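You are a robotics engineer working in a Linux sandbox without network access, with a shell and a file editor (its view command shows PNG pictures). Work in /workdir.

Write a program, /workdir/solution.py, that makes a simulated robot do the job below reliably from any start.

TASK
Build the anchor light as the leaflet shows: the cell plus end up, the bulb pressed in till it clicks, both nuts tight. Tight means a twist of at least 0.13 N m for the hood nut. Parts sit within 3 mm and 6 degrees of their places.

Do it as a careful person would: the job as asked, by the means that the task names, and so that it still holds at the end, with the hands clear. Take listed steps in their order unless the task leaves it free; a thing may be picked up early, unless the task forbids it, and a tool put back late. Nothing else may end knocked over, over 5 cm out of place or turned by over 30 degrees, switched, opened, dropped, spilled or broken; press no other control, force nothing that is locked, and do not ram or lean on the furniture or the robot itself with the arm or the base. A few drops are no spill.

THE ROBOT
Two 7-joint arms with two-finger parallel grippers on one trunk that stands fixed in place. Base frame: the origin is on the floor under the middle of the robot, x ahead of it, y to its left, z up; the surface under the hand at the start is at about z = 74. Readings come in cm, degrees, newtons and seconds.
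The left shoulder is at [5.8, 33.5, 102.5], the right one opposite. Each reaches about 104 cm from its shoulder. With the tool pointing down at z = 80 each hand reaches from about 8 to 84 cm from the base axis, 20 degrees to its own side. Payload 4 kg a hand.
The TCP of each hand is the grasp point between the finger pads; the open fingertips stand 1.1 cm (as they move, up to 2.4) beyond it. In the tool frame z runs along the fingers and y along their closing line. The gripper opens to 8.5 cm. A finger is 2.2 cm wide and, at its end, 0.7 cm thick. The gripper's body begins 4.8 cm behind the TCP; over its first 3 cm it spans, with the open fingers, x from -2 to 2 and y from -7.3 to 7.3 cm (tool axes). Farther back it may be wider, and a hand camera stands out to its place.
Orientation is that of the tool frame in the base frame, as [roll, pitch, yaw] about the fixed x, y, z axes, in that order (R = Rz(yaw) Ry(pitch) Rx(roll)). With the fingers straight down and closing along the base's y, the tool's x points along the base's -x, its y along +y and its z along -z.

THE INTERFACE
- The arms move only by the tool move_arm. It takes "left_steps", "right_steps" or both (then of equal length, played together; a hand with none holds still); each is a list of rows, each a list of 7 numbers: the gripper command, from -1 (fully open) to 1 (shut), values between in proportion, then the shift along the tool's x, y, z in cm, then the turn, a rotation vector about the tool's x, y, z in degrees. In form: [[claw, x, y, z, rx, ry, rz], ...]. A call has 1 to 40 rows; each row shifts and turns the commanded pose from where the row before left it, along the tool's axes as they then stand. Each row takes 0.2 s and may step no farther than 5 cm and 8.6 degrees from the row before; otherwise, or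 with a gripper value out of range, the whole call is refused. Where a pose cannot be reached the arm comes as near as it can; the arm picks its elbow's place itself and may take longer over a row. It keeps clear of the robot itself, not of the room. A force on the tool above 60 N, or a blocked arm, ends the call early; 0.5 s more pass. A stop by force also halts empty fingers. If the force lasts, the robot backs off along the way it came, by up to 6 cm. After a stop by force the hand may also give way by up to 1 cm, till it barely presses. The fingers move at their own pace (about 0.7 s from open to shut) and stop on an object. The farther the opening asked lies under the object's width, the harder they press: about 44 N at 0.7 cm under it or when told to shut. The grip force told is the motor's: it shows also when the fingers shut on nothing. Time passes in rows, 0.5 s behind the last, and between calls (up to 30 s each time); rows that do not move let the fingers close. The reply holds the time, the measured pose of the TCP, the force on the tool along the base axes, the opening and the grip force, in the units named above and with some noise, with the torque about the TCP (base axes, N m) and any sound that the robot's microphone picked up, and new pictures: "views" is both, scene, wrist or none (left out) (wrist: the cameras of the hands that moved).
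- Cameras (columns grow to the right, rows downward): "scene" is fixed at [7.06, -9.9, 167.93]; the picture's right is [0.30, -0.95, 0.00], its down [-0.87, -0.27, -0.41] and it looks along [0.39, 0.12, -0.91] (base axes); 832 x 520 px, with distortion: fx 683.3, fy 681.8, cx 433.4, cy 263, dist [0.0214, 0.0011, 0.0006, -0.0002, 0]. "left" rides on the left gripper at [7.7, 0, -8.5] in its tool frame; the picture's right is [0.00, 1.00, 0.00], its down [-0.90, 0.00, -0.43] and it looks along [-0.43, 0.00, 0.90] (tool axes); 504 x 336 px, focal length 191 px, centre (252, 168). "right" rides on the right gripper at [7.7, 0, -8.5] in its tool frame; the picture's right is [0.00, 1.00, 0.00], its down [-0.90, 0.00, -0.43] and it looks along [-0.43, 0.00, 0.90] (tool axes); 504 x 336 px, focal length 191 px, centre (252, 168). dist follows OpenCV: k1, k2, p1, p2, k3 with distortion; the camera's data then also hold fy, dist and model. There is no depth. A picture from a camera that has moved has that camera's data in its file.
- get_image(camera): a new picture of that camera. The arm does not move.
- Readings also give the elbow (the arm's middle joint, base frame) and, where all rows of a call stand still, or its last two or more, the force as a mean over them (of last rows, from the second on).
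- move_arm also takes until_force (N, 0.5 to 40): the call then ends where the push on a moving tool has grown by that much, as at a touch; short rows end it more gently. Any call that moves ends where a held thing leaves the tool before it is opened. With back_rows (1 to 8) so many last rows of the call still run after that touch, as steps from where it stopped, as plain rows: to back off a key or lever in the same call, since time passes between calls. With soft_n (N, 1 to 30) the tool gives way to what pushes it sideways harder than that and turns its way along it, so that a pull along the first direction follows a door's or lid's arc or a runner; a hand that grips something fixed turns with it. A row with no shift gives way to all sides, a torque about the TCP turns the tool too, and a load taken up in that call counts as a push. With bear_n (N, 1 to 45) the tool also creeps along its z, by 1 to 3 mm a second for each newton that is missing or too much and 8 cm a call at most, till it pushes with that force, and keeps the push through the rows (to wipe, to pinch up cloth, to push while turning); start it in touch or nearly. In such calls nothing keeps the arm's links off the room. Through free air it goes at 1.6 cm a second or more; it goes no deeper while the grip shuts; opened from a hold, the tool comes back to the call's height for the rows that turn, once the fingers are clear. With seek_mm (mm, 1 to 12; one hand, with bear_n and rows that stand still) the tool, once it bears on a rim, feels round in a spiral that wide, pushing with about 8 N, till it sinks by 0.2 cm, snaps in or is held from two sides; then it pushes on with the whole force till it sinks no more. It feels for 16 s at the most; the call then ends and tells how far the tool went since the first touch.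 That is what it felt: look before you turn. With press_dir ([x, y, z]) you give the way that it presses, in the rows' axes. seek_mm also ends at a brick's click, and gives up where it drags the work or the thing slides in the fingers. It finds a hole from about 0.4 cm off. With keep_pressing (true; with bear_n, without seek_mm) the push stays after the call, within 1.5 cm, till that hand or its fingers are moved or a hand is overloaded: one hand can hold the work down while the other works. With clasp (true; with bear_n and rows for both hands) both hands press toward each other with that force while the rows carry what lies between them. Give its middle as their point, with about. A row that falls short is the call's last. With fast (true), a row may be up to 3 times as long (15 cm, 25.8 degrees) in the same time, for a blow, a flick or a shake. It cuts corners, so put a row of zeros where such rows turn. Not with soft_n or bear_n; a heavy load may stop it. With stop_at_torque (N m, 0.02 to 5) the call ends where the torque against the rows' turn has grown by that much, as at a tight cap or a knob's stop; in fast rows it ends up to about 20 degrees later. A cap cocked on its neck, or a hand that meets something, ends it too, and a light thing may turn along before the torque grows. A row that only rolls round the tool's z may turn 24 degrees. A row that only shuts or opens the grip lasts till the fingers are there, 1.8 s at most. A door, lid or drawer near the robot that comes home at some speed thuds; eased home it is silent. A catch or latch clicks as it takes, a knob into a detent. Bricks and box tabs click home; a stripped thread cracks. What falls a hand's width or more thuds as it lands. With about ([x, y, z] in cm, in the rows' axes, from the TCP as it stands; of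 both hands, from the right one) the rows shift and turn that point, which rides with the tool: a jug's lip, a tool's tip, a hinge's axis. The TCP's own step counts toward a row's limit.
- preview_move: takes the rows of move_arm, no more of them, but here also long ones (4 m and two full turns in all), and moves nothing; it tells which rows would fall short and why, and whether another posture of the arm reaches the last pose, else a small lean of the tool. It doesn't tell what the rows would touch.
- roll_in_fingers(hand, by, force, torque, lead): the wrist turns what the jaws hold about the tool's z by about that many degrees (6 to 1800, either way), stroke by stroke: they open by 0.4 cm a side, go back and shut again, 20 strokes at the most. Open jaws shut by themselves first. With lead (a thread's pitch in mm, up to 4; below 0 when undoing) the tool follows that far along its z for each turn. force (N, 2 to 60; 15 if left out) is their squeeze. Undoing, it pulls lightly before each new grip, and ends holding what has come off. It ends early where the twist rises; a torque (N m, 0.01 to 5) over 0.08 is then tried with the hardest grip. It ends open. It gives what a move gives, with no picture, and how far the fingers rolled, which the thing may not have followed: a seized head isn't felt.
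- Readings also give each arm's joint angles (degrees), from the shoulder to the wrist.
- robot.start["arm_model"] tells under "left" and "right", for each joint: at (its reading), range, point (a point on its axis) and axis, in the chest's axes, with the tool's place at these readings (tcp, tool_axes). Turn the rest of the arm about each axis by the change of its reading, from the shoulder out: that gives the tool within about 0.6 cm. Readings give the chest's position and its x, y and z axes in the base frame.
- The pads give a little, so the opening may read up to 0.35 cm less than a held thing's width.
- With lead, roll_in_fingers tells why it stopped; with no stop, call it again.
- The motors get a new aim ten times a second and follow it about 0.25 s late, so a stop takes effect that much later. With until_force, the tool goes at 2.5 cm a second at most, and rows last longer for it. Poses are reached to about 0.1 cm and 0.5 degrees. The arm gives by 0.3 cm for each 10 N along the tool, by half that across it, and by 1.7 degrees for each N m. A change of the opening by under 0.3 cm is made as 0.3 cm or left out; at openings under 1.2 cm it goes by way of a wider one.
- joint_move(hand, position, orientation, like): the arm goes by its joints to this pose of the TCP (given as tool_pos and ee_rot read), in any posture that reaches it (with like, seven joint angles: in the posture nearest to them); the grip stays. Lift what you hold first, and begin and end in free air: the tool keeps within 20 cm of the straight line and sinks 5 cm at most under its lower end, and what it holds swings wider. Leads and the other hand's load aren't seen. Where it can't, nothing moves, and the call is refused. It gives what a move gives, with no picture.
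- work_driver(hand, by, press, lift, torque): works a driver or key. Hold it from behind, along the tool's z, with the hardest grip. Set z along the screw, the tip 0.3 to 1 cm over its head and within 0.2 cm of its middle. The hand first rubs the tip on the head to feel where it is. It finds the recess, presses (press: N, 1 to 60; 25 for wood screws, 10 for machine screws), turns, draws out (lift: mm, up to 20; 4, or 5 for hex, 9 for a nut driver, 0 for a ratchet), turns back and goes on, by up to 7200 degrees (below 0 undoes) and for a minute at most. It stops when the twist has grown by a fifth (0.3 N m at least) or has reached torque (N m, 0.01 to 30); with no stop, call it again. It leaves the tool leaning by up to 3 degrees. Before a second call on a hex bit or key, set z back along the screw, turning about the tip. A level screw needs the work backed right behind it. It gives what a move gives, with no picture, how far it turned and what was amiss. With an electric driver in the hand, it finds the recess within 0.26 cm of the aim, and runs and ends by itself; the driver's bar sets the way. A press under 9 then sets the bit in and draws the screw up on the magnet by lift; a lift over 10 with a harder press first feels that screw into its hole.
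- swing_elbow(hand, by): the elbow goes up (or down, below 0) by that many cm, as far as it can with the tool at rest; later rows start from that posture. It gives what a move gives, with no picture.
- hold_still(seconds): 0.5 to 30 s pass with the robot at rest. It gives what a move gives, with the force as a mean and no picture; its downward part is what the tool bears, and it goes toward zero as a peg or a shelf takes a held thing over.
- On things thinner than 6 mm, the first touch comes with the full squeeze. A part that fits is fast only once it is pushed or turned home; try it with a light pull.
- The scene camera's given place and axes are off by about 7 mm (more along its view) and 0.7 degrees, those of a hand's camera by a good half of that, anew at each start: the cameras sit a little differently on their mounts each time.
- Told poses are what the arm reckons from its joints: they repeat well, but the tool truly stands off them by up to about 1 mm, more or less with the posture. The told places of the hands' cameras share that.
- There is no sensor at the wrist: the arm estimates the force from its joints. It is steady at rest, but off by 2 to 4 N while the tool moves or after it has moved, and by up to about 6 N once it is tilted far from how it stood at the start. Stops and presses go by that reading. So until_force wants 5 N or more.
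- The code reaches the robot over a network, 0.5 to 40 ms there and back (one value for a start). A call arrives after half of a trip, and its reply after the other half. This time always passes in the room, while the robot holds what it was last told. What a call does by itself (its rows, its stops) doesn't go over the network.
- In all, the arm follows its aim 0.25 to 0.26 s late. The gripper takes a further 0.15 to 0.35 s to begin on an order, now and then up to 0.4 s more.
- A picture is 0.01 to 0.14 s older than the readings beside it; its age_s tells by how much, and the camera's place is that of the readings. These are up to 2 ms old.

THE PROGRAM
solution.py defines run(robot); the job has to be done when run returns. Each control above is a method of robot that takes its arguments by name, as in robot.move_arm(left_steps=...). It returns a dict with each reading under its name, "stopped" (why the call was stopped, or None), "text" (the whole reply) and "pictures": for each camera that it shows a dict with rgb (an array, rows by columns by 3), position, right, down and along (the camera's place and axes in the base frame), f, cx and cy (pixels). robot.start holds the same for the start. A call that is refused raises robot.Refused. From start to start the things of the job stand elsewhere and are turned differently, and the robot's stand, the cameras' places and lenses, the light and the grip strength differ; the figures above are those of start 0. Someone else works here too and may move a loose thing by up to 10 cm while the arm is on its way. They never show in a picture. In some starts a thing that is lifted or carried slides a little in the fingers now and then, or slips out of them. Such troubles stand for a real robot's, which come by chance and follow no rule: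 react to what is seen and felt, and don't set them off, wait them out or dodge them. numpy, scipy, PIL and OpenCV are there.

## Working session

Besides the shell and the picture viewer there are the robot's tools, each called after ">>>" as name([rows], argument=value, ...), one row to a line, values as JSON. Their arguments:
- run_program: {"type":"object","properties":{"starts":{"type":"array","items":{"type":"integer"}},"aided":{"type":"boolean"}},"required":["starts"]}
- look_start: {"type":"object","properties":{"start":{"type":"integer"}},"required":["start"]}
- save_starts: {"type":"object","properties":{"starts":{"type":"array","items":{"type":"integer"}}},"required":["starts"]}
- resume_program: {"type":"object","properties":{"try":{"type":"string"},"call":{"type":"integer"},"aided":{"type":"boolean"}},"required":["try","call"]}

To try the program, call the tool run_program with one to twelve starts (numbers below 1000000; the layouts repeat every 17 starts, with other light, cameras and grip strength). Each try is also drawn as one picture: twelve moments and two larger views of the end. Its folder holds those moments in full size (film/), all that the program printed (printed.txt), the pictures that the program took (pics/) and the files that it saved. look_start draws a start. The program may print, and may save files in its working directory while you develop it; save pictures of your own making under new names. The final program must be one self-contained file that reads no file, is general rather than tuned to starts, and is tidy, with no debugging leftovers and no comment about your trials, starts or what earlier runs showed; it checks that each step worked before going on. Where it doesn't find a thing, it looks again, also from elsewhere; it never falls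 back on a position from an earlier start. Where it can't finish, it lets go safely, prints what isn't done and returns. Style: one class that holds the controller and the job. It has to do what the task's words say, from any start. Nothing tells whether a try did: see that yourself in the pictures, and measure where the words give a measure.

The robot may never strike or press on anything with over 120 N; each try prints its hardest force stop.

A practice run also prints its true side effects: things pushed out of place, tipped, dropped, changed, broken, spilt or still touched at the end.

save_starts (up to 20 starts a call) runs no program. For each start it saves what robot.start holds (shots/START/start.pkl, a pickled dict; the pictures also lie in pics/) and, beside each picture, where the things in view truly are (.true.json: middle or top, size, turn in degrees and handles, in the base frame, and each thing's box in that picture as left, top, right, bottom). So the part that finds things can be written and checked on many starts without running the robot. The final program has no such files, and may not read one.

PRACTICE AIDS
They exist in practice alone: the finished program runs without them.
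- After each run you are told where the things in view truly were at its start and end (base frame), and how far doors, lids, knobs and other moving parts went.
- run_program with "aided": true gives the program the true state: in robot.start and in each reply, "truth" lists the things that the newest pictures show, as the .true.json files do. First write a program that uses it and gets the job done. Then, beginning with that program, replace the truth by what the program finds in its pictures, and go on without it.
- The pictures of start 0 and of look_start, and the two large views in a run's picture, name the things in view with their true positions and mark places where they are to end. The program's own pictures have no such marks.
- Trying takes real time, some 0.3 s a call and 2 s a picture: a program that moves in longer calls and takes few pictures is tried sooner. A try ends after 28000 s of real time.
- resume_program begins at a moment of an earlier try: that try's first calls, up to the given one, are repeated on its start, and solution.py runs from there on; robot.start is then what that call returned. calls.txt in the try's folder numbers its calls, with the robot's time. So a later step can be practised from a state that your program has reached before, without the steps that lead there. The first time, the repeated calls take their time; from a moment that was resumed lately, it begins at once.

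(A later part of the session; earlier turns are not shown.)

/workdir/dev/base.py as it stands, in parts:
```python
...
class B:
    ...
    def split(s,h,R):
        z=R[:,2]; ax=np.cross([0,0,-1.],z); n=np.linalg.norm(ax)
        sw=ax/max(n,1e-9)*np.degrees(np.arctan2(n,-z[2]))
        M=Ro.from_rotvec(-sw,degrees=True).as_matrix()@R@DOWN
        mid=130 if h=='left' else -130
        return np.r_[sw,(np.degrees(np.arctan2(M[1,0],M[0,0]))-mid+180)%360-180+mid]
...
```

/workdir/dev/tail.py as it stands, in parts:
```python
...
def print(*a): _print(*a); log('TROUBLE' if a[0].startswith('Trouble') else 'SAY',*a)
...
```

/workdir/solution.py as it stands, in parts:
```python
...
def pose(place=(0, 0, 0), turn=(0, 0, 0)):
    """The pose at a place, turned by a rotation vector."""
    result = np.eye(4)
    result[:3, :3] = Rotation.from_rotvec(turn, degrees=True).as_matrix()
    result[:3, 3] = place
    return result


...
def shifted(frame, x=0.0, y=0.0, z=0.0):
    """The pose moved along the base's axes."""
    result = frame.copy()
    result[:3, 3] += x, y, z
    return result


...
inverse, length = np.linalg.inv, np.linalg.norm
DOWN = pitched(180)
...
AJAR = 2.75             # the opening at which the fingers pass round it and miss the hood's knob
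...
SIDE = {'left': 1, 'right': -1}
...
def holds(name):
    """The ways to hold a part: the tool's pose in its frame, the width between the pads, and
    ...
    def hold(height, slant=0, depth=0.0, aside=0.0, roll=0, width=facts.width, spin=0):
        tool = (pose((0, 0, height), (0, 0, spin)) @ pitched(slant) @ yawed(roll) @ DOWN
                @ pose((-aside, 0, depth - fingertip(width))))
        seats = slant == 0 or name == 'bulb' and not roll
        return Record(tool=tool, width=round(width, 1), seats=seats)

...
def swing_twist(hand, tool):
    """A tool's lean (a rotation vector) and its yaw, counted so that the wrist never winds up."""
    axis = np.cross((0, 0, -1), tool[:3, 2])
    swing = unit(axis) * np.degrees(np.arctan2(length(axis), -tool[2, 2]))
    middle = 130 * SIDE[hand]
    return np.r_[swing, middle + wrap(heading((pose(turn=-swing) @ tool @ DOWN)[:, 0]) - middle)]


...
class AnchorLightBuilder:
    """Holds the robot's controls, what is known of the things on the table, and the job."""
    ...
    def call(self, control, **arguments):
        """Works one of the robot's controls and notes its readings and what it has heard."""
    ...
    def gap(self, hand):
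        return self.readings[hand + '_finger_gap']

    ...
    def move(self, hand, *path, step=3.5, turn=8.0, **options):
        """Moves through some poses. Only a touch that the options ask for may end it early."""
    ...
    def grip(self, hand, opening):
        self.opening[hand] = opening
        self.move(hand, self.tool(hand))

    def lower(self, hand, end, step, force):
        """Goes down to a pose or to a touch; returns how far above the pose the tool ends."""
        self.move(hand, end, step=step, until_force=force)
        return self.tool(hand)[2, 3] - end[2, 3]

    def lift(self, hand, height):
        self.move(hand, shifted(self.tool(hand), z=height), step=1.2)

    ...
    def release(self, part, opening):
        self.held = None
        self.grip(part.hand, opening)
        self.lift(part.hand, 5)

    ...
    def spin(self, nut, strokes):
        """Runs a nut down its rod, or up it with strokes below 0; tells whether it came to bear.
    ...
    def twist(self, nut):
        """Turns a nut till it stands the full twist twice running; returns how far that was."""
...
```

>>> resume_program(try="025_start103", call=339, aided=true)

```text
start 103: the program ran to its end; ended at 1459 s after 594 calls; force stops 0; side effects: none; picture: runs/027_start103/film.png
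truly, at the start (base frame, cm): blue cell middle [37.3, -1.0, 77.9], turned -167.0 degrees; lamp deck middle [48.0, 13.0, 76.9], turned -158.0 degrees; ribbed lens middle [38.2, -17.6, 78.0], turned -53.0 degrees; lamp hood middle [43.3, -29.2, 75.8], turned -21.0 degrees; yellow bulb middle [47.9, 21.1, 75.8], turned -46.0 degrees; hood nut middle [65.5, -4.8, 75.9], turned 56.0 degrees; hood nut middle [61.6, 6.2, 75.9], turned 60.0 degrees; anchor light base middle [51.5, 0.0, 82.4], turned -90.0 degrees; anchor light kit board middle [51.5, 0.0, 74.8], turned -90.0 degrees
truly, at the end (base frame, cm): lamp deck middle [51.5, 0.0, 81.9], turned 89.0 degrees; ribbed lens middle [51.5, 0.0, 85.2], turned -44.0 degrees; lamp hood middle [51.5, 0.0, 89.6], turned -91.0 degrees; hood nut middle [51.4, -4.1, 89.7], turned 0.0 degrees; hood nut middle [51.5, 4.1, 89.7], turned 67.0 degrees; anchor light base middle [51.5, 0.0, 82.4], turned -91.0 degrees; anchor light kit board middle [51.5, 0.0, 74.8], turned -90.0 degrees; anchor light leaflet middle [79.5, 0.9, 87.3], turned -94.0 degrees
 +0.09 T0 +0.07 T1 +0.38 turned 69.9 False [] Trel -0.01 hood0:-91  nut-4:0  nut4:73
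grip 41.4 gap 2.06>1.99 tq 2 Topen +0.08 T0 +0.06 T1 +0.37 turned 69.7 False [] Trel -0.07 hood0:-91  nut-4:0  nut4:73
grip 40.9 gap 2.06>1.99 tq 2 Topen +0.11 T0 +0.15 T1 +0.30 turned 69.3 False [] Trel -0.02 hood0:-91  nut-4:0  nut4:73
roll 0.13 ['fingers rolled: 2.0', 'strokes: 2', 'stopped: the twist at the wrist rose to the torque asked for'] yaw 113 hood0:-91  nut-4:0  nut4:73
roll 0.2 ['fingers rolled: 2.0', 'strokes: 2', 'stopped: the twist at the wrist rose to the torque asked for'] yaw 113 hood0:-91  nut-4:0  nut4:73
roll 0.3 ['fingers rolled: 2.0', 'strokes: 2', 'stopped: the twist at the wrist rose to the torque asked for'] yaw 111 hood0:-91  nut-4:0  nut4:73
nut 4.17 hood0:-91  nut-4:0  nut4:73
grip 40.6 gap 2.03>1.99 tq 0.1 Topen +0.02 T0 +0.14 T1 +0.08 turned 0.3 True [] Trel +0.03 hood0:-91  nut-4:0  nut4:69
grip 41.0 gap 1.99>2.03 tq 0.15 Topen +0.01 T0 +0.17 T1 +0.10 turned 3.7 True [] Trel +0.03 hood0:-91  nut-4:0  nut4:67
grip 40.8 gap 1.99>1.99 tq 0.2 Topen -0.12 T0 +0.05 T1 +0.01 turned 0.8 True [] Trel -0.10 hood0:-91  nut-4:0  nut4:67
grip 40.8 gap 1.99>2.06 tq 0.27 Topen +0.04 T0 +0.22 T1 +0.06 turned 70.3 False [] Trel +0.01 hood0:-91  nut-4:0  nut4:67
grip 40.5 gap 1.99>2.03 tq 0.33 Topen -0.01 T0 +0.10 T1 +0.13 turned 3.7 True [] Trel +0.08 hood0:-91  nut-4:0  nut4:67
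grip 40.5 gap 1.99>2.06 tq 0.4 Topen -0.01 T0 +0.11 T1 -0.00 turned 70.2 False [] Trel -0.06 hood0:-91  nut-4:0  nut4:67
grip 40.7 gap 1.99>2.06 tq 0.5 Topen -0.09 T0 +0.08 T1 +0.13 turned 70.1 False [] Trel +0.03 hood0:-91  nut-4:0  nut4:67
grip 40.9 gap 1.99>2.06 tq 0.6 Topen +0.05 T0 +0.21 T1 +0.11 turned 70.1 False [] Trel +0.07 hood0:-91  nut-4:0  nut4:67
grip 40.9 gap 1.99>2.06 tq 2 Topen -0.03 T0 +0.05 T1 -0.18 turned 70.3 False [] Trel -0.21 hood0:-91  nut-4:0  nut4:67
grip 41.0 gap 1.99>2.06 tq 2 Topen +0.01 T0 +0.17 T1 +0.11 turned 70.1 False [] Trel +0.03 hood0:-91  nut-4:0  nut4:67
grip 41.5 gap 1.99>2.06 tq 2 Topen -0.01 T0 +0.13 T1 +0.07 turned 70.1 False [] Trel +0.04 hood0:-91  nut-4:0  nut4:67
roll 0.13 ['fingers rolled: 0.0', 'strokes: 2', 'stopped: the twist at the wrist rose to the torque asked for'] yaw 121 hood0:-91  nut-4:0  nut4:67
roll 0.2 ['fingers rolled: 0.0', 'strokes: 2', 'stopped: the twist at the wrist rose to the torque asked for'] yaw 119 hood0:-91  nut-4:0  nut4:67
roll 0.3 ['fingers rolled: 30.0', 'strokes: 2'] yaw 89 hood0:-91  nut-4:0  nut4:67
```

```bash
cd /workdir; cp /tmp/final_v1.py solution.py; cat runs/027_start103/printed.txt
```

```text
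nut -4.03 hood0:-90  nut-4:0  nut4:73
air pre 0 tq 0.03 T0 +0.05 T1 +0.07 turned 13.8 True
air pre 0 tq 0.06 T0 +0.16 T1 +0.02 turned 59.9 False
air pre 0 tq 0.09 T0 +0.04 T1 +0.14 turned 50.0 True
air pre 0 tq 0.12 T0 -0.00 T1 +0.19 turned 55.7 True
air pre 0 tq 0.15 T0 +0.01 T1 +0.15 turned 60.0 False
air pre 0 tq 0.2 T0 -0.03 T1 +0.13 turned 60.1 False
air pre 0 tq 0.27 T0 +0.07 T1 +0.04 turned 59.8 False
air pre 10 tq 0.03 T0 +0.07 T1 +0.07 turned 23.2 True
air pre 10 tq 0.06 T0 +0.03 T1 +0.18 turned 58.1 True
air pre 10 tq 0.09 T0 +0.05 T1 -0.10 turned 57.4 True
air pre 10 tq 0.12 T0 +0.04 T1 +0.08 turned 60.0 False
air pre 10 tq 0.15 T0 +0.05 T1 +0.02 turned 60.0 False
air pre 10 tq 0.2 T0 +0.05 T1 +0.06 turned 60.1 False
air pre 10 tq 0.27 T0 +0.03 T1 +0.05 turned 59.9 False
grip 40.6 gap 2.06>2.06 tq 0.1 Topen -0.14 T0 -0.13 T1 -0.20 turned 0.1 True [] Trel -0.07 hood0:-90  nut-4:0  nut4:73
grip 40.7 gap 2.06>1.93 tq 0.15 Topen +0.10 T0 +0.08 T1 -0.12 turned 17.5 True [] Trel -0.02 hood0:-91  nut-4:0  nut4:72
grip 40.4 gap 2.06>1.93 tq 0.2 Topen -0.02 T0 -0.02 T1 -0.00 turned 17.4 True [] Trel +0.09 hood0:-91  nut-4:0  nut4:73
grip 41.3 gap 2.06>1.93 tq 0.27 Topen -0.03 T0 -0.03 T1 +0.00 turned 17.1 True [] Trel +0.09 hood0:-91  nut-4:1  nut4:73
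grip 41.2 gap 2.06>1.96 tq 0.33 Topen -0.07 T0 -0.07 T1 -0.04 turned 18.0 True [] Trel +0.02 hood0:-91  nut-4:1  nut4:73
grip 40.5 gap 2.06>1.99 tq 0.4 Topen +0.01 T0 +0.01 T1 +0.28 turned 21.6 True [] Trel +0.08 hood0:-91  nut-4:0  nut4:72
grip 41.3 gap 2.06>2.03 tq 0.5 Topen +0.02 T0 -0.03 T1 -0.06 turned 29.0 True [] Trel -0.03 hood0:-91  nut-4:0  nut4:73
grip 40.9 gap 2.06>1.96 tq 0.6 Topen -0.10 T0 -0.09 T1 +0.05 turned 20.7 True [] Trel -0.17 hood0:-91  nut-4:0  nut4:72
grip 41.1 gap 2.06>2.03 tq 2 Topen +0.09 T0 +0.07 T1 +0.38 turned 69.9 False [] Trel -0.01 hood0:-91  nut-4:0  nut4:73
grip 41.4 gap 2.06>1.99 tq 2 Topen +0.08 T0 +0.06 T1 +0.37 turned 69.7 False [] Trel -0.07 hood0:-91  nut-4:0  nut4:73
grip 40.9 gap 2.06>1.99 tq 2 Topen +0.11 T0 +0.15 T1 +0.30 turned 69.3 False [] Trel -0.02 hood0:-91  nut-4:0  nut4:73
roll 0.13 ['fingers rolled: 2.0', 'strokes: 2', 'stopped: the twist at the wrist rose to the torque asked for'] yaw 113 hood0:-91  nut-4:0  nut4:73
roll 0.2 ['fingers rolled: 2.0', 'strokes: 2', 'stopped: the twist at the wrist rose to the torque asked for'] yaw 113 hood0:-91  nut-4:0  nut4:73
roll 0.3 ['fingers rolled: 2.0', 'strokes: 2', 'stopped: the twist at the wrist rose to the torque asked for'] yaw 111 hood0:-91  nut-4:0  nut4:73
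nut 4.17 hood0:-91  nut-4:0  nut4:73
grip 40.6 gap 2.03>1.99 tq 0.1 Topen +0.02 T0 +0.14 T1 +0.08 turned 0.3 True [] Trel +0.03 hood0:-91  nut-4:0  nut4:69
grip 41.0 gap 1.99>2.03 tq 0.15 Topen +0.01 T0 +0.17 T1 +0.10 turned 3.7 True [] Trel +0.03 hood0:-91  nut-4:0  nut4:67
grip 40.8 gap 1.99>1.99 tq 0.2 Topen -0.12 T0 +0.05 T1 +0.01 turned 0.8 True [] Trel -0.10 hood0:-91  nut-4:0  nut4:67
grip 40.8 gap 1.99>2.06 tq 0.27 Topen +0.04 T0 +0.22 T1 +0.06 turned 70.3 False [] Trel +0.01 hood0:-91  nut-4:0  nut4:67
grip 40.5 gap 1.99>2.03 tq 0.33 Topen -0.01 T0 +0.10 T1 +0.13 turned 3.7 True [] Trel +0.08 hood0:-91  nut-4:0  nut4:67
grip 40.5 gap 1.99>2.06 tq 0.4 Topen -0.01 T0 +0.11 T1 -0.00 turned 70.2 False [] Trel -0.06 hood0:-91  nut-4:0  nut4:67
grip 40.7 gap 1.99>2.06 tq 0.5 Topen -0.09 T0 +0.08 T1 +0.13 turned 70.1 False [] Trel +0.03 hood0:-91  nut-4:0  nut4:67
grip 40.9 gap 1.99>2.06 tq 0.6 Topen +0.05 T0 +0.21 T1 +0.11 turned 70.1 False [] Trel +0.07 hood0:-91  nut-4:0  nut4:67
grip 40.9 gap 1.99>2.06 tq 2 Topen -0.03 T0 +0.05 T1 -0.18 turned 70.3 False [] Trel -0.21 hood0:-91  nut-4:0  nut4:67
grip 41.0 gap 1.99>2.06 tq 2 Topen +0.01 T0 +0.17 T1 +0.11 turned 70.1 False [] Trel +0.03 hood0:-91  nut-4:0  nut4:67
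grip 41.5 gap 1.99>2.06 tq 2 Topen -0.01 T0 +0.13 T1 +0.07 turned 70.1 False [] Trel +0.04 hood0:-91  nut-4:0  nut4:67
roll 0.13 ['fingers rolled: 0.0', 'strokes: 2', 'stopped: the twist at the wrist rose to the torque asked for'] yaw 121 hood0:-91  nut-4:0  nut4:67
roll 0.2 ['fingers rolled: 0.0', 'strokes: 2', 'stopped: the twist at the wrist rose to the torque asked for'] yaw 119 hood0:-91  nut-4:0  nut4:67
roll 0.3 ['fingers rolled: 30.0', 'strokes: 2'] yaw 89 hood0:-91  nut-4:0  nut4:67
```

```bash
cd /workdir; cat > /tmp/tq.py <<'E'


def run(robot):
    b = AnchorLightBuilder.__new__(AnchorLightBuilder)
    b.robot, b.readings, b.snapped, b.held = robot, dict(robot.start), False, None
    b.opening = {h: b.gap(h) for h in SIDE}
    hand = 'left'
    def truth():
        r = robot.get_image(camera=hand); r2 = r.get('truth') or []
        return {t['name'][-4:].strip() + str(round(t['centre'][1])): t['yaw'] for t in r2 if t['name'].split()[-1] in ('nut', 'hood')}
    yaw = lambda: swing_twist(hand, b.tool(hand))[3]
    def tz(n=3):
        return float(np.mean([b.call('hold_still', seconds=0.5)[hand + '_torque'][2] for _ in range(n)]))
    def at(x, y, a): return pose((x, y, 91.9), (0, 0, a)) @ DOWN
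    x, y, key = 51.45, -4.03, 'nut-4'
    tool = at(x, y, 113)
    b.opening[hand] = AJAR
    b.move(hand, shifted(b.tool(hand), z=106 - b.tool(hand)[2, 3]), shifted(tool, z=14), shifted(tool, z=4), shifted(tool, z=4))
    b.lower(hand, tool, 0.4, 8)
    def flat(lead=0):
        a = 90 + (truth()[key] + 113 - 90) % 45 - lead
        b.grip(hand, AJAR); b.move(hand, at(x, y, a), at(x, y, a)); return a
    def loosen(target):
        for _ in range(8):
            if truth()[key] >= target: break
            a = flat(); b.grip(hand, 0.0)
            for k in range(1, 9): b.move(hand, at(x, y, a + 2.5 * k))
            b.grip(hand, AJAR); print('loosen', truth())
    loosen(75)
    for k in range(26):
        a = flat(); t0 = tz(); b.grip(hand, 0.0); t1 = tz(); g = b.gap(hand)
        b.move(hand, at(x, y, a - 5)); t2 = tz(); g2 = b.gap(hand)
        b.grip(hand, AJAR); t3 = tz()
        print(f'step pre {t1 - t0:+.2f} rise {t2 - t1:+.2f} held {t2 - t3:+.2f} gap {g}>{g2}', truth())
    loosen(60)
    for tq in (.05, .05, .08, .08, .13, .13, .13, .2, .2, .2, .27, .27, .27, .35, .35, .45, .45, 2, 2):
        a = flat(); t0 = tz(); b.grip(hand, 0.0); t1 = tz()
        r = b.move(hand, at(x, y, a - 40), stop_at_torque=tq); t2 = tz()
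        b.grip(hand, AJAR); t3 = tz()
        print(f'tq {tq} pre {t1 - t0:+.2f} held {t2 - t3:+.2f} turned {a - yaw():.1f}', bool(r['stopped']), truth())
    b.lift(hand, 6)
E
cat src/*.py /tmp/tq.py > solution.py
```

```text
(no output)
```

>>> resume_program(try="025_start103", call=339, aided=true)

```text
start 103: the program crashed; ended at 783 s after 63 calls; force stops 0; side effects: none; picture: runs/028_start103/film.png
truly, at the start (base frame, cm): blue cell middle [37.3, -1.0, 77.9], turned -167.0 degrees; lamp deck middle [48.0, 13.0, 76.9], turned -158.0 degrees; ribbed lens middle [38.2, -17.6, 78.0], turned -53.0 degrees; lamp hood middle [43.3, -29.2, 75.8], turned -21.0 degrees; yellow bulb middle [47.9, 21.1, 75.8], turned -46.0 degrees; hood nut middle [65.5, -4.8, 75.9], turned 56.0 degrees; hood nut middle [61.6, 6.2, 75.9], turned 60.0 degrees; anchor light base middle [51.5, 0.0, 82.4], turned -90.0 degrees; anchor light kit board middle [51.5, 0.0, 74.8], turned -90.0 degrees
truly, at the end (base frame, cm): lamp deck middle [51.8, -0.9, 82.3], turned 98.0 degrees; ribbed lens middle [51.6, -0.7, 85.5], turned -36.0 degrees; lamp hood middle [51.4, -0.6, 89.9], turned -83.0 degrees; hood nut middle [52.0, -4.7, 90.2], turned 36.0 degrees; hood nut middle [50.8, 3.4, 89.9], turned 85.0 degrees; anchor light base middle [51.7, -0.9, 82.8], turned -82.0 degrees; anchor light kit board middle [51.5, 0.0, 74.8], turned -90.0 degrees; anchor light leaflet middle [79.5, 0.9, 87.3], turned -94.0 degrees
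loosen {'hood0': -90.0, 'nut-4': 2.0, 'nut4': 73.0}
loosen {'hood0': -84.0, 'nut-4': 10.0, 'nut4': 79.0}
loosen {'hood0': -83.0, 'nut-4': 25.0, 'nut4': 84.0}
loosen {'hood-1': -83.0, 'nut-5': 36.0, 'nut3': 85.0}
Traceback (most recent call last):
  File "solution.py", line 1371, in run
    loosen(75)
    ~~~~~~^^^^
  File "solution.py", line 1367, in loosen
    if truth()[key] >= target: break
       ~~~~~~~^^^^^
KeyError: 'nut-4'
```

```bash
cd /workdir; cp /tmp/final_v1.py solution.py; cat runs/028_start103/printed.txt
```

```text
loosen {'hood0': -90.0, 'nut-4': 2.0, 'nut4': 73.0}
loosen {'hood0': -84.0, 'nut-4': 10.0, 'nut4': 79.0}
loosen {'hood0': -83.0, 'nut-4': 25.0, 'nut4': 84.0}
loosen {'hood-1': -83.0, 'nut-5': 36.0, 'nut3': 85.0}
Traceback (most recent call last):
  File "solution.py", line 1371, in run
    loosen(75)
    ~~~~~~^^^^
  File "solution.py", line 1367, in loosen
    if truth()[key] >= target: break
       ~~~~~~~^^^^^
KeyError: 'nut-4'
```

```bash
cd /workdir; grep -n get_image runs/025_start103/calls.txt | tail -3; sed -n '268,339p' runs/025_start103/calls.txt | awk '{printf "%s:%s ", $1,$2}'
```

```text
265:265 495.7 s get_image
273:273 508.0 s get_image
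285:285 598.3 s get_image
268:500.6 269:502.3 270:505.9 271:507.0 272:508.0 273:508.0 274:509.2 275:511.7 276:526.0 277:540.4 278:553.7 279:566.7 280:580.5 281:594.6 282:595.7 283:597.2 284:598.2 285:598.3 286:599.5 287:602.6 288:616.8 289:630.3 290:637.0 291:638.1 292:640.6 293:641.9 294:643.3 295:644.4 296:645.3 297:646.6 298:647.5 299:648.6 300:649.5 301:650.6 302:651.4 303:652.5 304:654.0 305:657.8 306:661.9 307:665.0 308:678.8 309:689.2 310:690.3 311:693.0 312:694.1 313:694.9 314:696.0 315:696.9 316:698.0 317:698.8 318:699.9 319:701.4 320:705.3 321:709.2 322:711.1 323:711.8 324:712.7 325:714.0 326:715.9 327:717.0 328:717.9 329:719.2 330:720.0 331:721.1 332:722.0 333:723.3 334:724.1 335:725.2 336:726.7 337:727.8 338:729.3 339:733.1 
```

```bash
cd /workdir; cat > /tmp/tq.py <<'E'


def run(robot):
    b = AnchorLightBuilder.__new__(AnchorLightBuilder)
    b.robot, b.readings, b.snapped, b.held = robot, dict(robot.start), False, None
    b.opening = {h: b.gap(h) for h in SIDE}
    hand = min(SIDE, key=lambda h: b.tool(h)[2, 3]); x, y, z = b.tool(hand)[:3, 3]
    def truth():
        r = robot.get_image(camera=hand); r2 = r.get('truth') or []
        return {('own' if abs(t['centre'][1] - y) < 2 else t['name'][-4:].strip()): t['yaw'] for t in r2 if t['name'].split()[-1] in ('nut', 'hood')}
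    yaw = lambda: swing_twist(hand, b.tool(hand))[3]
    def tz(n=3):
        return float(np.mean([b.call('hold_still', seconds=0.5)[hand + '_torque'][2] for _ in range(n)]))
    def at(a): return pose((x, y, z - 0.05), (0, 0, a)) @ DOWN
    low = yaw() - 45
    b.grip(hand, AJAR); print(hand, x, y, z, yaw(), truth())
    def flat():
        b.grip(hand, AJAR)
        a = low + (truth()['own'] + 23 - low) % 45
        b.move(hand, at(a), at(a)); return a
    def trial(tq, by):
        a = flat(); t0 = tz(); b.grip(hand, 0.0); t1 = tz(); g = b.gap(hand)
        r = b.move(hand, at(a - by), stop_at_torque=tq); t2 = tz(); g2 = b.gap(hand)
        b.grip(hand, AJAR); t3 = tz()
        print(f'tq {tq} pre {t1 - t0:+.2f} held {t2 - t3:+.2f} gap {g}>{g2} turned {a - yaw():.1f}', bool(r['stopped']), truth())
        return t2 - t3
    for k in range(30):
        if trial(2, 12) > 0.2: break
    for tq in (.13, .13, .2, .2, .27, .27, .27, .35, .35, .45, .45, 2, 2):
        trial(tq, 40)
    b.lift(hand, 6)
E
cat src/*.py /tmp/tq.py > solution.py
```

```text
(no output)
```

>>> resume_program(try="025_start103", call=308, aided=true)

```text
start 103: the program ran to its end; ended at 1342 s after 725 calls; force stops 0; side effects: none; picture: runs/029_start103/film.png
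truly, at the start (base frame, cm): blue cell middle [37.3, -1.0, 77.9], turned -167.0 degrees; lamp deck middle [48.0, 13.0, 76.9], turned -158.0 degrees; ribbed lens middle [38.2, -17.6, 78.0], turned -53.0 degrees; lamp hood middle [43.3, -29.2, 75.8], turned -21.0 degrees; yellow bulb middle [47.9, 21.1, 75.8], turned -46.0 degrees; hood nut middle [65.5, -4.8, 75.9], turned 56.0 degrees; hood nut middle [61.6, 6.2, 75.9], turned 60.0 degrees; anchor light base middle [51.5, 0.0, 82.4], turned -90.0 degrees; anchor light kit board middle [51.5, 0.0, 74.8], turned -90.0 degrees
truly, at the end (base frame, cm): lamp deck middle [51.5, 0.1, 81.9], turned 89.0 degrees; ribbed lens middle [51.5, 0.1, 85.2], turned -44.0 degrees; lamp hood middle [51.5, 0.0, 89.6], turned -91.0 degrees; hood nut middle [51.4, -4.1, 89.7], turned 0.0 degrees; hood nut middle [51.5, 4.1, 89.7], turned 68.0 degrees; anchor light base middle [51.5, 0.0, 82.4], turned -91.0 degrees; anchor light kit board middle [51.5, 0.0, 74.8], turned -90.0 degrees; anchor light leaflet middle [79.5, 0.9, 87.3], turned -94.0 degrees
72.0}
tq 2 pre +0.04 held +0.05 gap 1.93>1.93 turned 12.0 False {'hood': -91.0, 'nut': 0.0, 'own': 177.0}
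tq 2 pre +0.01 held +0.02 gap 1.93>1.93 turned 12.0 False {'hood': -91.0, 'nut': 0.0, 'own': 166.0}
tq 2 pre +0.05 held +0.12 gap 1.93>1.96 turned 12.0 False {'hood': -91.0, 'nut': 0.0, 'own': 155.0}
tq 2 pre +0.06 held +0.11 gap 1.93>1.96 turned 11.7 False {'hood': -91.0, 'nut': 0.0, 'own': 144.0}
tq 2 pre +0.02 held -0.04 gap 1.93>1.96 turned 12.2 False {'hood': -91.0, 'nut': 0.0, 'own': 133.0}
tq 2 pre -0.01 held +0.14 gap 1.93>1.96 turned 12.2 False {'hood': -91.0, 'nut': 0.0, 'own': 122.0}
tq 2 pre -0.01 held +0.05 gap 1.93>1.96 turned 11.8 False {'hood': -91.0, 'nut': 0.0, 'own': 112.0}
tq 2 pre +0.07 held +0.11 gap 1.93>1.96 turned 12.2 False {'hood': -91.0, 'nut': 0.0, 'own': 102.0}
tq 2 pre -0.01 held +0.12 gap 1.96>1.96 turned 12.2 False {'hood': -91.0, 'nut': 0.0, 'own': 92.0}
tq 2 pre +0.01 held +0.19 gap 1.93>1.96 turned 12.2 False {'hood': -91.0, 'nut': 0.0, 'own': 82.0}
tq 2 pre +0.05 held +0.09 gap 1.93>1.96 turned 12.2 False {'hood': -91.0, 'nut': 0.0, 'own': 73.0}
tq 2 pre -0.02 held +0.45 gap 1.96>1.99 turned 12.1 False {'hood': -91.0, 'nut': 0.0, 'own': 67.0}
tq 0.13 pre -0.01 held -0.07 gap 1.93>1.96 turned 1.0 True {'hood': -91.0, 'nut': 0.0, 'own': 67.0}
tq 0.13 pre +0.04 held -0.04 gap 1.93>1.96 turned 0.8 True {'hood': -91.0, 'nut': 0.0, 'own': 67.0}
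tq 0.2 pre +0.01 held -0.04 gap 1.93>1.96 turned 1.3 True {'hood': -91.0, 'nut': 0.0, 'own': 67.0}
tq 0.2 pre +0.01 held -0.05 gap 1.93>1.96 turned 0.9 True {'hood': -91.0, 'nut': 0.0, 'own': 67.0}
tq 0.27 pre +0.00 held -0.02 gap 1.93>1.96 turned 1.4 True {'hood': -91.0, 'nut': 0.0, 'own': 67.0}
tq 0.27 pre +0.00 held -0.03 gap 1.93>1.96 turned 1.5 True {'hood': -91.0, 'nut': 0.0, 'own': 67.0}
tq 0.27 pre -0.00 held +0.01 gap 1.93>1.96 turned 1.5 True {'hood': -91.0, 'nut': 0.0, 'own': 67.0}
tq 0.35 pre -0.00 held +0.04 gap 1.93>1.96 turned 2.2 True {'hood': -91.0, 'nut': 0.0, 'own': 67.0}
tq 0.35 pre -0.01 held -0.07 gap 1.93>1.96 turned 2.8 True {'hood': -91.0, 'nut': 0.0, 'own': 67.0}
tq 0.45 pre +0.01 held -0.01 gap 1.93>1.99 turned 39.8 False {'hood': -91.0, 'nut': 0.0, 'own': 67.0}
tq 0.45 pre +0.07 held +0.11 gap 1.93>1.96 turned 3.3 True {'hood': -91.0, 'nut': 0.0, 'own': 67.0}
tq 2 pre +0.01 held -0.08 gap 1.93>1.99 turned 40.1 False {'hood': -91.0, 'nut': 0.0, 'own': 68.0}
tq 2 pre +0.03 held -0.02 gap 1.96>1.99 turned 40.0 False {'hood': -91.0, 'nut': 0.0, 'own': 68.0}
```

```bash
cd /workdir; cp /tmp/final_v1.py solution.py; cat runs/029_start103/printed.txt
```

```text
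left 51.51 4.24 92.05 134.90034906735679 {'hood': -90.0, 'nut': 0.0, 'own': -22.0}
tq 2 pre +0.02 held +0.05 gap 1.93>1.93 turned 11.9 False {'hood': -90.0, 'nut': 0.0, 'own': -33.0}
tq 2 pre -0.00 held +0.08 gap 1.96>1.93 turned 12.2 False {'hood': -90.0, 'nut': 0.0, 'own': -45.0}
tq 2 pre -0.06 held -0.05 gap 1.96>1.93 turned 12.0 False {'hood': -90.0, 'nut': 0.0, 'own': -57.0}
tq 2 pre -0.02 held +0.05 gap 1.93>1.93 turned 11.9 False {'hood': -90.0, 'nut': 0.0, 'own': -69.0}
tq 2 pre +0.02 held -0.01 gap 1.93>1.93 turned 11.8 False {'hood': -90.0, 'nut': 0.0, 'own': -80.0}
tq 2 pre +0.00 held +0.06 gap 1.93>1.93 turned 11.7 False {'hood': -90.0, 'nut': 0.0, 'own': -91.0}
tq 2 pre -0.01 held +0.04 gap 1.93>1.93 turned 11.8 False {'hood': -90.0, 'nut': 0.0, 'own': -103.0}
tq 2 pre -0.03 held +0.06 gap 1.93>1.93 turned 11.6 False {'hood': -91.0, 'nut': 0.0, 'own': -114.0}
tq 2 pre +0.00 held +0.08 gap 1.93>1.93 turned 12.1 False {'hood': -91.0, 'nut': 0.0, 'own': -125.0}
tq 2 pre +0.05 held +0.05 gap 1.96>1.93 turned 12.2 False {'hood': -91.0, 'nut': 0.0, 'own': -137.0}
tq 2 pre +0.02 held +0.05 gap 1.96>1.93 turned 12.2 False {'hood': -91.0, 'nut': 0.0, 'own': -149.0}
tq 2 pre -0.01 held +0.13 gap 1.93>1.93 turned 12.1 False {'hood': -91.0, 'nut': 0.0, 'own': -161.0}
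tq 2 pre -0.00 held +0.04 gap 1.93>1.93 turned 11.9 False {'hood': -91.0, 'nut': 0.0, 'own': -172.0}
tq 2 pre +0.04 held +0.05 gap 1.93>1.93 turned 12.0 False {'hood': -91.0, 'nut': 0.0, 'own': 177.0}
tq 2 pre +0.01 held +0.02 gap 1.93>1.93 turned 12.0 False {'hood': -91.0, 'nut': 0.0, 'own': 166.0}
tq 2 pre +0.05 held +0.12 gap 1.93>1.96 turned 12.0 False {'hood': -91.0, 'nut': 0.0, 'own': 155.0}
tq 2 pre +0.06 held +0.11 gap 1.93>1.96 turned 11.7 False {'hood': -91.0, 'nut': 0.0, 'own': 144.0}
tq 2 pre +0.02 held -0.04 gap 1.93>1.96 turned 12.2 False {'hood': -91.0, 'nut': 0.0, 'own': 133.0}
tq 2 pre -0.01 held +0.14 gap 1.93>1.96 turned 12.2 False {'hood': -91.0, 'nut': 0.0, 'own': 122.0}
tq 2 pre -0.01 held +0.05 gap 1.93>1.96 turned 11.8 False {'hood': -91.0, 'nut': 0.0, 'own': 112.0}
tq 2 pre +0.07 held +0.11 gap 1.93>1.96 turned 12.2 False {'hood': -91.0, 'nut': 0.0, 'own': 102.0}
tq 2 pre -0.01 held +0.12 gap 1.96>1.96 turned 12.2 False {'hood': -91.0, 'nut': 0.0, 'own': 92.0}
tq 2 pre +0.01 held +0.19 gap 1.93>1.96 turned 12.2 False {'hood': -91.0, 'nut': 0.0, 'own': 82.0}
tq 2 pre +0.05 held +0.09 gap 1.93>1.96 turned 12.2 False {'hood': -91.0, 'nut': 0.0, 'own': 73.0}
tq 2 pre -0.02 held +0.45 gap 1.96>1.99 turned 12.1 False {'hood': -91.0, 'nut': 0.0, 'own': 67.0}
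tq 0.13 pre -0.01 held -0.07 gap 1.93>1.96 turned 1.0 True {'hood': -91.0, 'nut': 0.0, 'own': 67.0}
tq 0.13 pre +0.04 held -0.04 gap 1.93>1.96 turned 0.8 True {'hood': -91.0, 'nut': 0.0, 'own': 67.0}
tq 0.2 pre +0.01 held -0.04 gap 1.93>1.96 turned 1.3 True {'hood': -91.0, 'nut': 0.0, 'own': 67.0}
tq 0.2 pre +0.01 held -0.05 gap 1.93>1.96 turned 0.9 True {'hood': -91.0, 'nut': 0.0, 'own': 67.0}
tq 0.27 pre +0.00 held -0.02 gap 1.93>1.96 turned 1.4 True {'hood': -91.0, 'nut': 0.0, 'own': 67.0}
tq 0.27 pre +0.00 held -0.03 gap 1.93>1.96 turned 1.5 True {'hood': -91.0, 'nut': 0.0, 'own': 67.0}
tq 0.27 pre -0.00 held +0.01 gap 1.93>1.96 turned 1.5 True {'hood': -91.0, 'nut': 0.0, 'own': 67.0}
tq 0.35 pre -0.00 held +0.04 gap 1.93>1.96 turned 2.2 True {'hood': -91.0, 'nut': 0.0, 'own': 67.0}
tq 0.35 pre -0.01 held -0.07 gap 1.93>1.96 turned 2.8 True {'hood': -91.0, 'nut': 0.0, 'own': 67.0}
tq 0.45 pre +0.01 held -0.01 gap 1.93>1.99 turned 39.8 False {'hood': -91.0, 'nut': 0.0, 'own': 67.0}
tq 0.45 pre +0.07 held +0.11 gap 1.93>1.96 turned 3.3 True {'hood': -91.0, 'nut': 0.0, 'own': 67.0}
tq 2 pre +0.01 held -0.08 gap 1.93>1.99 turned 40.1 False {'hood': -91.0, 'nut': 0.0, 'own': 68.0}
tq 2 pre +0.03 held -0.02 gap 1.96>1.99 turned 40.0 False {'hood': -91.0, 'nut': 0.0, 'own': 68.0}
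```

```bash
cd /workdir; cat > /tmp/tq.py <<'E'


class T(AnchorLightBuilder):
    def call(self, control, **a):
        r = super().call(control, **a); hand = self.hand
        t = self.robot.get_image(camera=hand).get('truth') or []
        s = {t['name'][-4:].strip() + str(round(t['centre'][1])): t['yaw'] for t in t if t['name'].split()[-1] in ('nut', 'hood')}
        print(sys._getframe(2).f_code.co_name, sys._getframe(3).f_code.co_name, a.get('stop_at_torque', ''), f"yaw {swing_twist(hand, self.tool(hand))[3]:.1f} gap {self.gap(hand)} Tz {r[hand + '_torque'][2]:+.2f} F {r[hand + '_force']} p {self.tool(hand)[:3, 3]}", (r['stopped'] or '')[:18], s)
        return r
import sys
def run(robot):
    b = T.__new__(T)
    b.robot, b.readings, b.snapped, b.held = robot, dict(robot.start), False, None
    b.opening = {h: b.gap(h) for h in SIDE}
    hand = b.hand = min(SIDE, key=lambda h: b.tool(h)[2, 3]); hold = holds('nut')[0]
    tool = pose(b.tool(hand)[:3, 3], (0, 0, 135)) @ DOWN
    nut = Record(name='nut', hand=hand, hold=hold, pose=tool @ inverse(hold.tool))
    b.spin(nut, 6)
    for _ in range(4): print('TWIST', b.twist(nut))
    b.release(nut, AJAR)
E
cat src/*.py /tmp/tq.py > solution.py
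```

```text
(no output)
```

>>> resume_program(try="025_start103", call=308, aided=true)

```text
start 103: the program ran to its end; ended at 745 s after 72 calls; force stops 0; side effects: none; picture: runs/030_start103/film.png
truly, at the start (base frame, cm): blue cell middle [37.3, -1.0, 77.9], turned -167.0 degrees; lamp deck middle [48.0, 13.0, 76.9], turned -158.0 degrees; ribbed lens middle [38.2, -17.6, 78.0], turned -53.0 degrees; lamp hood middle [43.3, -29.2, 75.8], turned -21.0 degrees; yellow bulb middle [47.9, 21.1, 75.8], turned -46.0 degrees; hood nut middle [65.5, -4.8, 75.9], turned 56.0 degrees; hood nut middle [61.6, 6.2, 75.9], turned 60.0 degrees; anchor light base middle [51.5, 0.0, 82.4], turned -90.0 degrees; anchor light kit board middle [51.5, 0.0, 74.8], turned -90.0 degrees
truly, at the end (base frame, cm): lamp deck middle [51.5, 0.0, 81.9], turned 89.0 degrees; ribbed lens middle [51.5, 0.0, 85.2], turned -44.0 degrees; lamp hood middle [51.5, 0.0, 89.6], turned -91.0 degrees; hood nut middle [51.4, -4.1, 89.7], turned 0.0 degrees; hood nut middle [51.5, 4.1, 89.7], turned 67.0 degrees; anchor light base middle [51.5, 0.0, 82.4], turned -91.0 degrees; anchor light kit board middle [51.5, 0.0, 74.8], turned -90.0 degrees; anchor light leaflet middle [79.5, 0.9, 87.3], turned -94.0 degrees
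: 0.0, 'nut4': 67.0}
TWIST 1.499639765929648
grip regrip  yaw 133.1 gap 2.76 Tz +0.03 F [0.7, -0.8, -1.2] p [51.49  4.26 91.93]  {'hood0': -91.0, 'nut-4': 0.0, 'nut4': 67.0}
regrip twist  yaw 134.6 gap 2.76 Tz +0.08 F [-0.2, 0.7, 0.4] p [51.49  4.26 91.93]  {'hood0': -91.0, 'nut-4': 0.0, 'nut4': 67.0}
grip regrip  yaw 135.1 gap 1.93 Tz +0.01 F [0.4, -0.5, 0.8] p [51.49  4.26 91.95]  {'hood0': -91.0, 'nut-4': 0.0, 'nut4': 67.0}
twist run 0.27 yaw 133.7 gap 1.96 Tz -0.10 F [0.7, -0.5, -1.4] p [51.5   4.26 91.94] stopped in row 2 ( {'hood0': -91.0, 'nut-4': 0.0, 'nut4': 67.0}
grip regrip  yaw 133.8 gap 2.76 Tz -0.01 F [0.1, -0.6, -1.4] p [51.49  4.25 91.95]  {'hood0': -91.0, 'nut-4': 0.0, 'nut4': 67.0}
regrip twist  yaw 133.8 gap 2.76 Tz +0.00 F [-0.1, -0.5, -1.4] p [51.5   4.25 91.95]  {'hood0': -91.0, 'nut-4': 0.0, 'nut4': 67.0}
grip regrip  yaw 133.8 gap 1.96 Tz +0.07 F [0.6, -0.2, -0.2] p [51.5   4.27 91.81]  {'hood0': -91.0, 'nut-4': 0.0, 'nut4': 67.0}
twist run 0.27 yaw 132.8 gap 1.96 Tz -0.05 F [0.1, -0.3, 0.1] p [51.5   4.28 91.81] stopped in row 2 ( {'hood0': -91.0, 'nut-4': 0.0, 'nut4': 67.0}
TWIST 2.399996344591923
grip regrip  yaw 132.8 gap 2.76 Tz -0.04 F [-0.4, -0.3, -0.1] p [51.5   4.28 91.82]  {'hood0': -91.0, 'nut-4': 0.0, 'nut4': 67.0}
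regrip twist  yaw 134.8 gap 2.76 Tz +0.03 F [-0.5, 0.8, -0.4] p [51.49  4.25 91.95]  {'hood0': -91.0, 'nut-4': 0.0, 'nut4': 67.0}
grip regrip  yaw 135.3 gap 1.93 Tz +0.08 F [-0.3, 1.1, -1.4] p [51.49  4.24 91.95]  {'hood0': -91.0, 'nut-4': 0.0, 'nut4': 67.0}
twist run 0.27 yaw 133.3 gap 1.96 Tz +0.04 F [0.9, -0.1, -0.8] p [51.49  4.25 91.94] stopped in row 2 ( {'hood0': -91.0, 'nut-4': 0.0, 'nut4': 67.0}
grip regrip  yaw 133.3 gap 2.76 Tz +0.07 F [0.6, -0.4, -0.8] p [51.49  4.24 91.95]  {'hood0': -91.0, 'nut-4': 0.0, 'nut4': 67.0}
regrip twist  yaw 133.3 gap 2.76 Tz +0.07 F [0.5, -0.5, -0.7] p [51.49  4.24 91.95]  {'hood0': -91.0, 'nut-4': 0.0, 'nut4': 67.0}
grip regrip  yaw 133.3 gap 1.96 Tz +0.07 F [1.0, -0.5, -1.0] p [51.49  4.24 91.95]  {'hood0': -91.0, 'nut-4': 0.0, 'nut4': 67.0}
twist run 0.27 yaw 132.4 gap 1.96 Tz +0.04 F [-0.3, 0.6, -1.0] p [51.49  4.25 91.94] stopped in row 2 ( {'hood0': -91.0, 'nut-4': 0.0, 'nut4': 67.0}
TWIST 2.899995583048537
grip release  yaw 132.4 gap 2.76 Tz +0.04 F [-0.2, 0.4, -1.4] p [51.49  4.25 91.94]  {'hood0': -91.0, 'nut-4': 0.0, 'nut4': 67.0}
lift release  yaw 132.5 gap 2.76 Tz +0.05 F [0.3, -0.7, -3.0] p [51.52  4.3  97.02]  {'hood0': -91.0, 'nut-4': 0.0, 'nut4': 67.0}
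```

```bash
cd /workdir; cp /tmp/final_v1.py solution.py; cat runs/030_start103/printed.txt
```

```text
run <module> 0.37 yaw 135.0 gap 1.99 Tz +0.28 F [2.9, -0.3, 0.7] p [51.52  4.2  92.03]  {'hood0': -91.0, 'nut-4': 0.0, 'nut4': 73.0}
run <module> 0.37 yaw 135.0 gap 1.93 Tz +0.17 F [-0.4, 0.4, -0.6] p [51.45  4.3  91.83]  {'hood0': -91.0, 'nut-4': 0.0, 'nut4': 67.0}
grip regrip  yaw 134.9 gap 2.76 Tz -0.02 F [-0.4, 0.5, -0.6] p [51.45  4.3  91.83]  {'hood0': -91.0, 'nut-4': 0.0, 'nut4': 67.0}
regrip twist  yaw 135.0 gap 2.76 Tz -0.02 F [1.0, 1.1, 0.7] p [51.48  4.18 91.89]  {'hood0': -91.0, 'nut-4': 0.0, 'nut4': 67.0}
grip regrip  yaw 135.0 gap 1.93 Tz -0.02 F [1.0, 3.0, -1.7] p [51.51  4.22 91.9 ]  {'hood0': -91.0, 'nut-4': 0.0, 'nut4': 67.0}
twist run 0.27 yaw 132.9 gap 1.96 Tz -0.09 F [0.6, 1.1, -0.2] p [51.52  4.2  91.89] stopped in row 2 ( {'hood0': -91.0, 'nut-4': 0.0, 'nut4': 67.0}
grip regrip  yaw 132.9 gap 2.76 Tz -0.04 F [-0.4, 0.4, 0.2] p [51.52  4.2  91.9 ]  {'hood0': -91.0, 'nut-4': 0.0, 'nut4': 67.0}
regrip twist  yaw 133.0 gap 2.76 Tz -0.08 F [0.7, 1.1, -1.4] p [51.5   4.26 91.94]  {'hood0': -91.0, 'nut-4': 0.0, 'nut4': 67.0}
grip regrip  yaw 133.0 gap 1.96 Tz -0.08 F [0.5, 0.9, -1.6] p [51.5   4.25 91.92]  {'hood0': -91.0, 'nut-4': 0.0, 'nut4': 67.0}
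twist run 0.27 yaw 132.4 gap 1.96 Tz +0.02 F [-0.9, -1.4, -0.8] p [51.5   4.26 91.91] stopped in row 2 ( {'hood0': -91.0, 'nut-4': 0.0, 'nut4': 67.0}
TWIST 2.699972488784916
grip regrip  yaw 132.4 gap 2.76 Tz -0.04 F [-1.4, -1.5, -0.8] p [51.5   4.25 91.91]  {'hood0': -91.0, 'nut-4': 0.0, 'nut4': 67.0}
regrip twist  yaw 134.6 gap 2.76 Tz -0.09 F [0.5, 0.1, -0.8] p [51.51  4.27 91.92]  {'hood0': -91.0, 'nut-4': 0.0, 'nut4': 67.0}
grip regrip  yaw 134.6 gap 1.93 Tz -0.07 F [-0.3, 0.4, -0.1] p [51.5   4.26 91.93]  {'hood0': -91.0, 'nut-4': 0.0, 'nut4': 67.0}
twist run 0.27 yaw 133.3 gap 1.96 Tz +0.19 F [-0.6, 0.2, -0.3] p [51.5   4.26 91.92] stopped in row 2 ( {'hood0': -91.0, 'nut-4': 0.0, 'nut4': 67.0}
grip regrip  yaw 133.3 gap 2.76 Tz +0.11 F [-0.8, 0.4, -0.4] p [51.49  4.26 91.93]  {'hood0': -91.0, 'nut-4': 0.0, 'nut4': 67.0}
regrip twist  yaw 133.3 gap 2.76 Tz +0.10 F [-0.7, 0.5, -0.4] p [51.5   4.26 91.93]  {'hood0': -91.0, 'nut-4': 0.0, 'nut4': 67.0}
grip regrip  yaw 133.3 gap 1.96 Tz +0.13 F [-0.4, 0.3, -0.5] p [51.5   4.26 91.93]  {'hood0': -91.0, 'nut-4': 0.0, 'nut4': 67.0}
twist run 0.27 yaw 133.1 gap 1.96 Tz +0.01 F [0.8, -0.5, -1.1] p [51.49  4.27 91.93] stopped in row 2 ( {'hood0': -91.0, 'nut-4': 0.0, 'nut4': 67.0}
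TWIST 1.499639765929648
grip regrip  yaw 133.1 gap 2.76 Tz +0.03 F [0.7, -0.8, -1.2] p [51.49  4.26 91.93]  {'hood0': -91.0, 'nut-4': 0.0, 'nut4': 67.0}
regrip twist  yaw 134.6 gap 2.76 Tz +0.08 F [-0.2, 0.7, 0.4] p [51.49  4.26 91.93]  {'hood0': -91.0, 'nut-4': 0.0, 'nut4': 67.0}
grip regrip  yaw 135.1 gap 1.93 Tz +0.01 F [0.4, -0.5, 0.8] p [51.49  4.26 91.95]  {'hood0': -91.0, 'nut-4': 0.0, 'nut4': 67.0}
twist run 0.27 yaw 133.7 gap 1.96 Tz -0.10 F [0.7, -0.5, -1.4] p [51.5   4.26 91.94] stopped in row 2 ( {'hood0': -91.0, 'nut-4': 0.0, 'nut4': 67.0}
grip regrip  yaw 133.8 gap 2.76 Tz -0.01 F [0.1, -0.6, -1.4] p [51.49  4.25 91.95]  {'hood0': -91.0, 'nut-4': 0.0, 'nut4': 67.0}
regrip twist  yaw 133.8 gap 2.76 Tz +0.00 F [-0.1, -0.5, -1.4] p [51.5   4.25 91.95]  {'hood0': -91.0, 'nut-4': 0.0, 'nut4': 67.0}
grip regrip  yaw 133.8 gap 1.96 Tz +0.07 F [0.6, -0.2, -0.2] p [51.5   4.27 91.81]  {'hood0': -91.0, 'nut-4': 0.0, 'nut4': 67.0}
twist run 0.27 yaw 132.8 gap 1.96 Tz -0.05 F [0.1, -0.3, 0.1] p [51.5   4.28 91.81] stopped in row 2 ( {'hood0': -91.0, 'nut-4': 0.0, 'nut4': 67.0}
TWIST 2.399996344591923
grip regrip  yaw 132.8 gap 2.76 Tz -0.04 F [-0.4, -0.3, -0.1] p [51.5   4.28 91.82]  {'hood0': -91.0, 'nut-4': 0.0, 'nut4': 67.0}
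regrip twist  yaw 134.8 gap 2.76 Tz +0.03 F [-0.5, 0.8, -0.4] p [51.49  4.25 91.95]  {'hood0': -91.0, 'nut-4': 0.0, 'nut4': 67.0}
grip regrip  yaw 135.3 gap 1.93 Tz +0.08 F [-0.3, 1.1, -1.4] p [51.49  4.24 91.95]  {'hood0': -91.0, 'nut-4': 0.0, 'nut4': 67.0}
twist run 0.27 yaw 133.3 gap 1.96 Tz +0.04 F [0.9, -0.1, -0.8] p [51.49  4.25 91.94] stopped in row 2 ( {'hood0': -91.0, 'nut-4': 0.0, 'nut4': 67.0}
grip regrip  yaw 133.3 gap 2.76 Tz +0.07 F [0.6, -0.4, -0.8] p [51.49  4.24 91.95]  {'hood0': -91.0, 'nut-4': 0.0, 'nut4': 67.0}
regrip twist  yaw 133.3 gap 2.76 Tz +0.07 F [0.5, -0.5, -0.7] p [51.49  4.24 91.95]  {'hood0': -91.0, 'nut-4': 0.0, 'nut4': 67.0}
grip regrip  yaw 133.3 gap 1.96 Tz +0.07 F [1.0, -0.5, -1.0] p [51.49  4.24 91.95]  {'hood0': -91.0, 'nut-4': 0.0, 'nut4': 67.0}
twist run 0.27 yaw 132.4 gap 1.96 Tz +0.04 F [-0.3, 0.6, -1.0] p [51.49  4.25 91.94] stopped in row 2 ( {'hood0': -91.0, 'nut-4': 0.0, 'nut4': 67.0}
TWIST 2.899995583048537
grip release  yaw 132.4 gap 2.76 Tz +0.04 F [-0.2, 0.4, -1.4] p [51.49  4.25 91.94]  {'hood0': -91.0, 'nut-4': 0.0, 'nut4': 67.0}
lift release  yaw 132.5 gap 2.76 Tz +0.05 F [0.3, -0.7, -3.0] p [51.52  4.3  97.02]  {'hood0': -91.0, 'nut-4': 0.0, 'nut4': 67.0}
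```

```bash
cd /workdir; cat > /tmp/tq.py <<'E'


def run(robot):
    b = AnchorLightBuilder.__new__(AnchorLightBuilder)
    b.robot, b.readings, b.snapped, b.held = robot, dict(robot.start), False, None
    b.opening = {h: b.gap(h) for h in SIDE}
    hand = min(SIDE, key=lambda h: b.tool(h)[2, 3]); x, y, z = b.tool(hand)[:3, 3]
    def truth():
        r = robot.get_image(camera=hand); r2 = r.get('truth') or []
        return {('own' if abs(t['centre'][1] - y) < 2 else t['name'][-4:].strip()): t['yaw'] for t in r2 if t['name'].split()[-1] in ('nut', 'hood')}
    yaw = lambda: swing_twist(hand, b.tool(hand))[3]
    def at(a): return pose((x, y, z - 0.1), (0, 0, a)) @ DOWN
    low = yaw() - 45
    b.grip(hand, AJAR); own = truth()['own']
    for tq in (.06, .09, .13, .16, .2, .24, .27, .32, .37, .45):
        n = 0
        for k in range(14):
            b.grip(hand, AJAR); a = low + (own + 23 - low) % 45
            b.move(hand, at(a), at(a)); b.grip(hand, 0.0)
            r = b.move(hand, at(a - 20), turn=2.0, stop_at_torque=tq); turned = a - yaw()
            b.grip(hand, AJAR); own = truth()['own']
            print(f'tq {tq} turned {turned:.1f}', bool(r['stopped']), own)
            n = n + 1 if r['stopped'] and turned < 4 else 0
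            if n == 2 or tq > .4: break
    b.lift(hand, 6)
E
cat src/*.py /tmp/tq.py > solution.py
```

```text
(no output)
```

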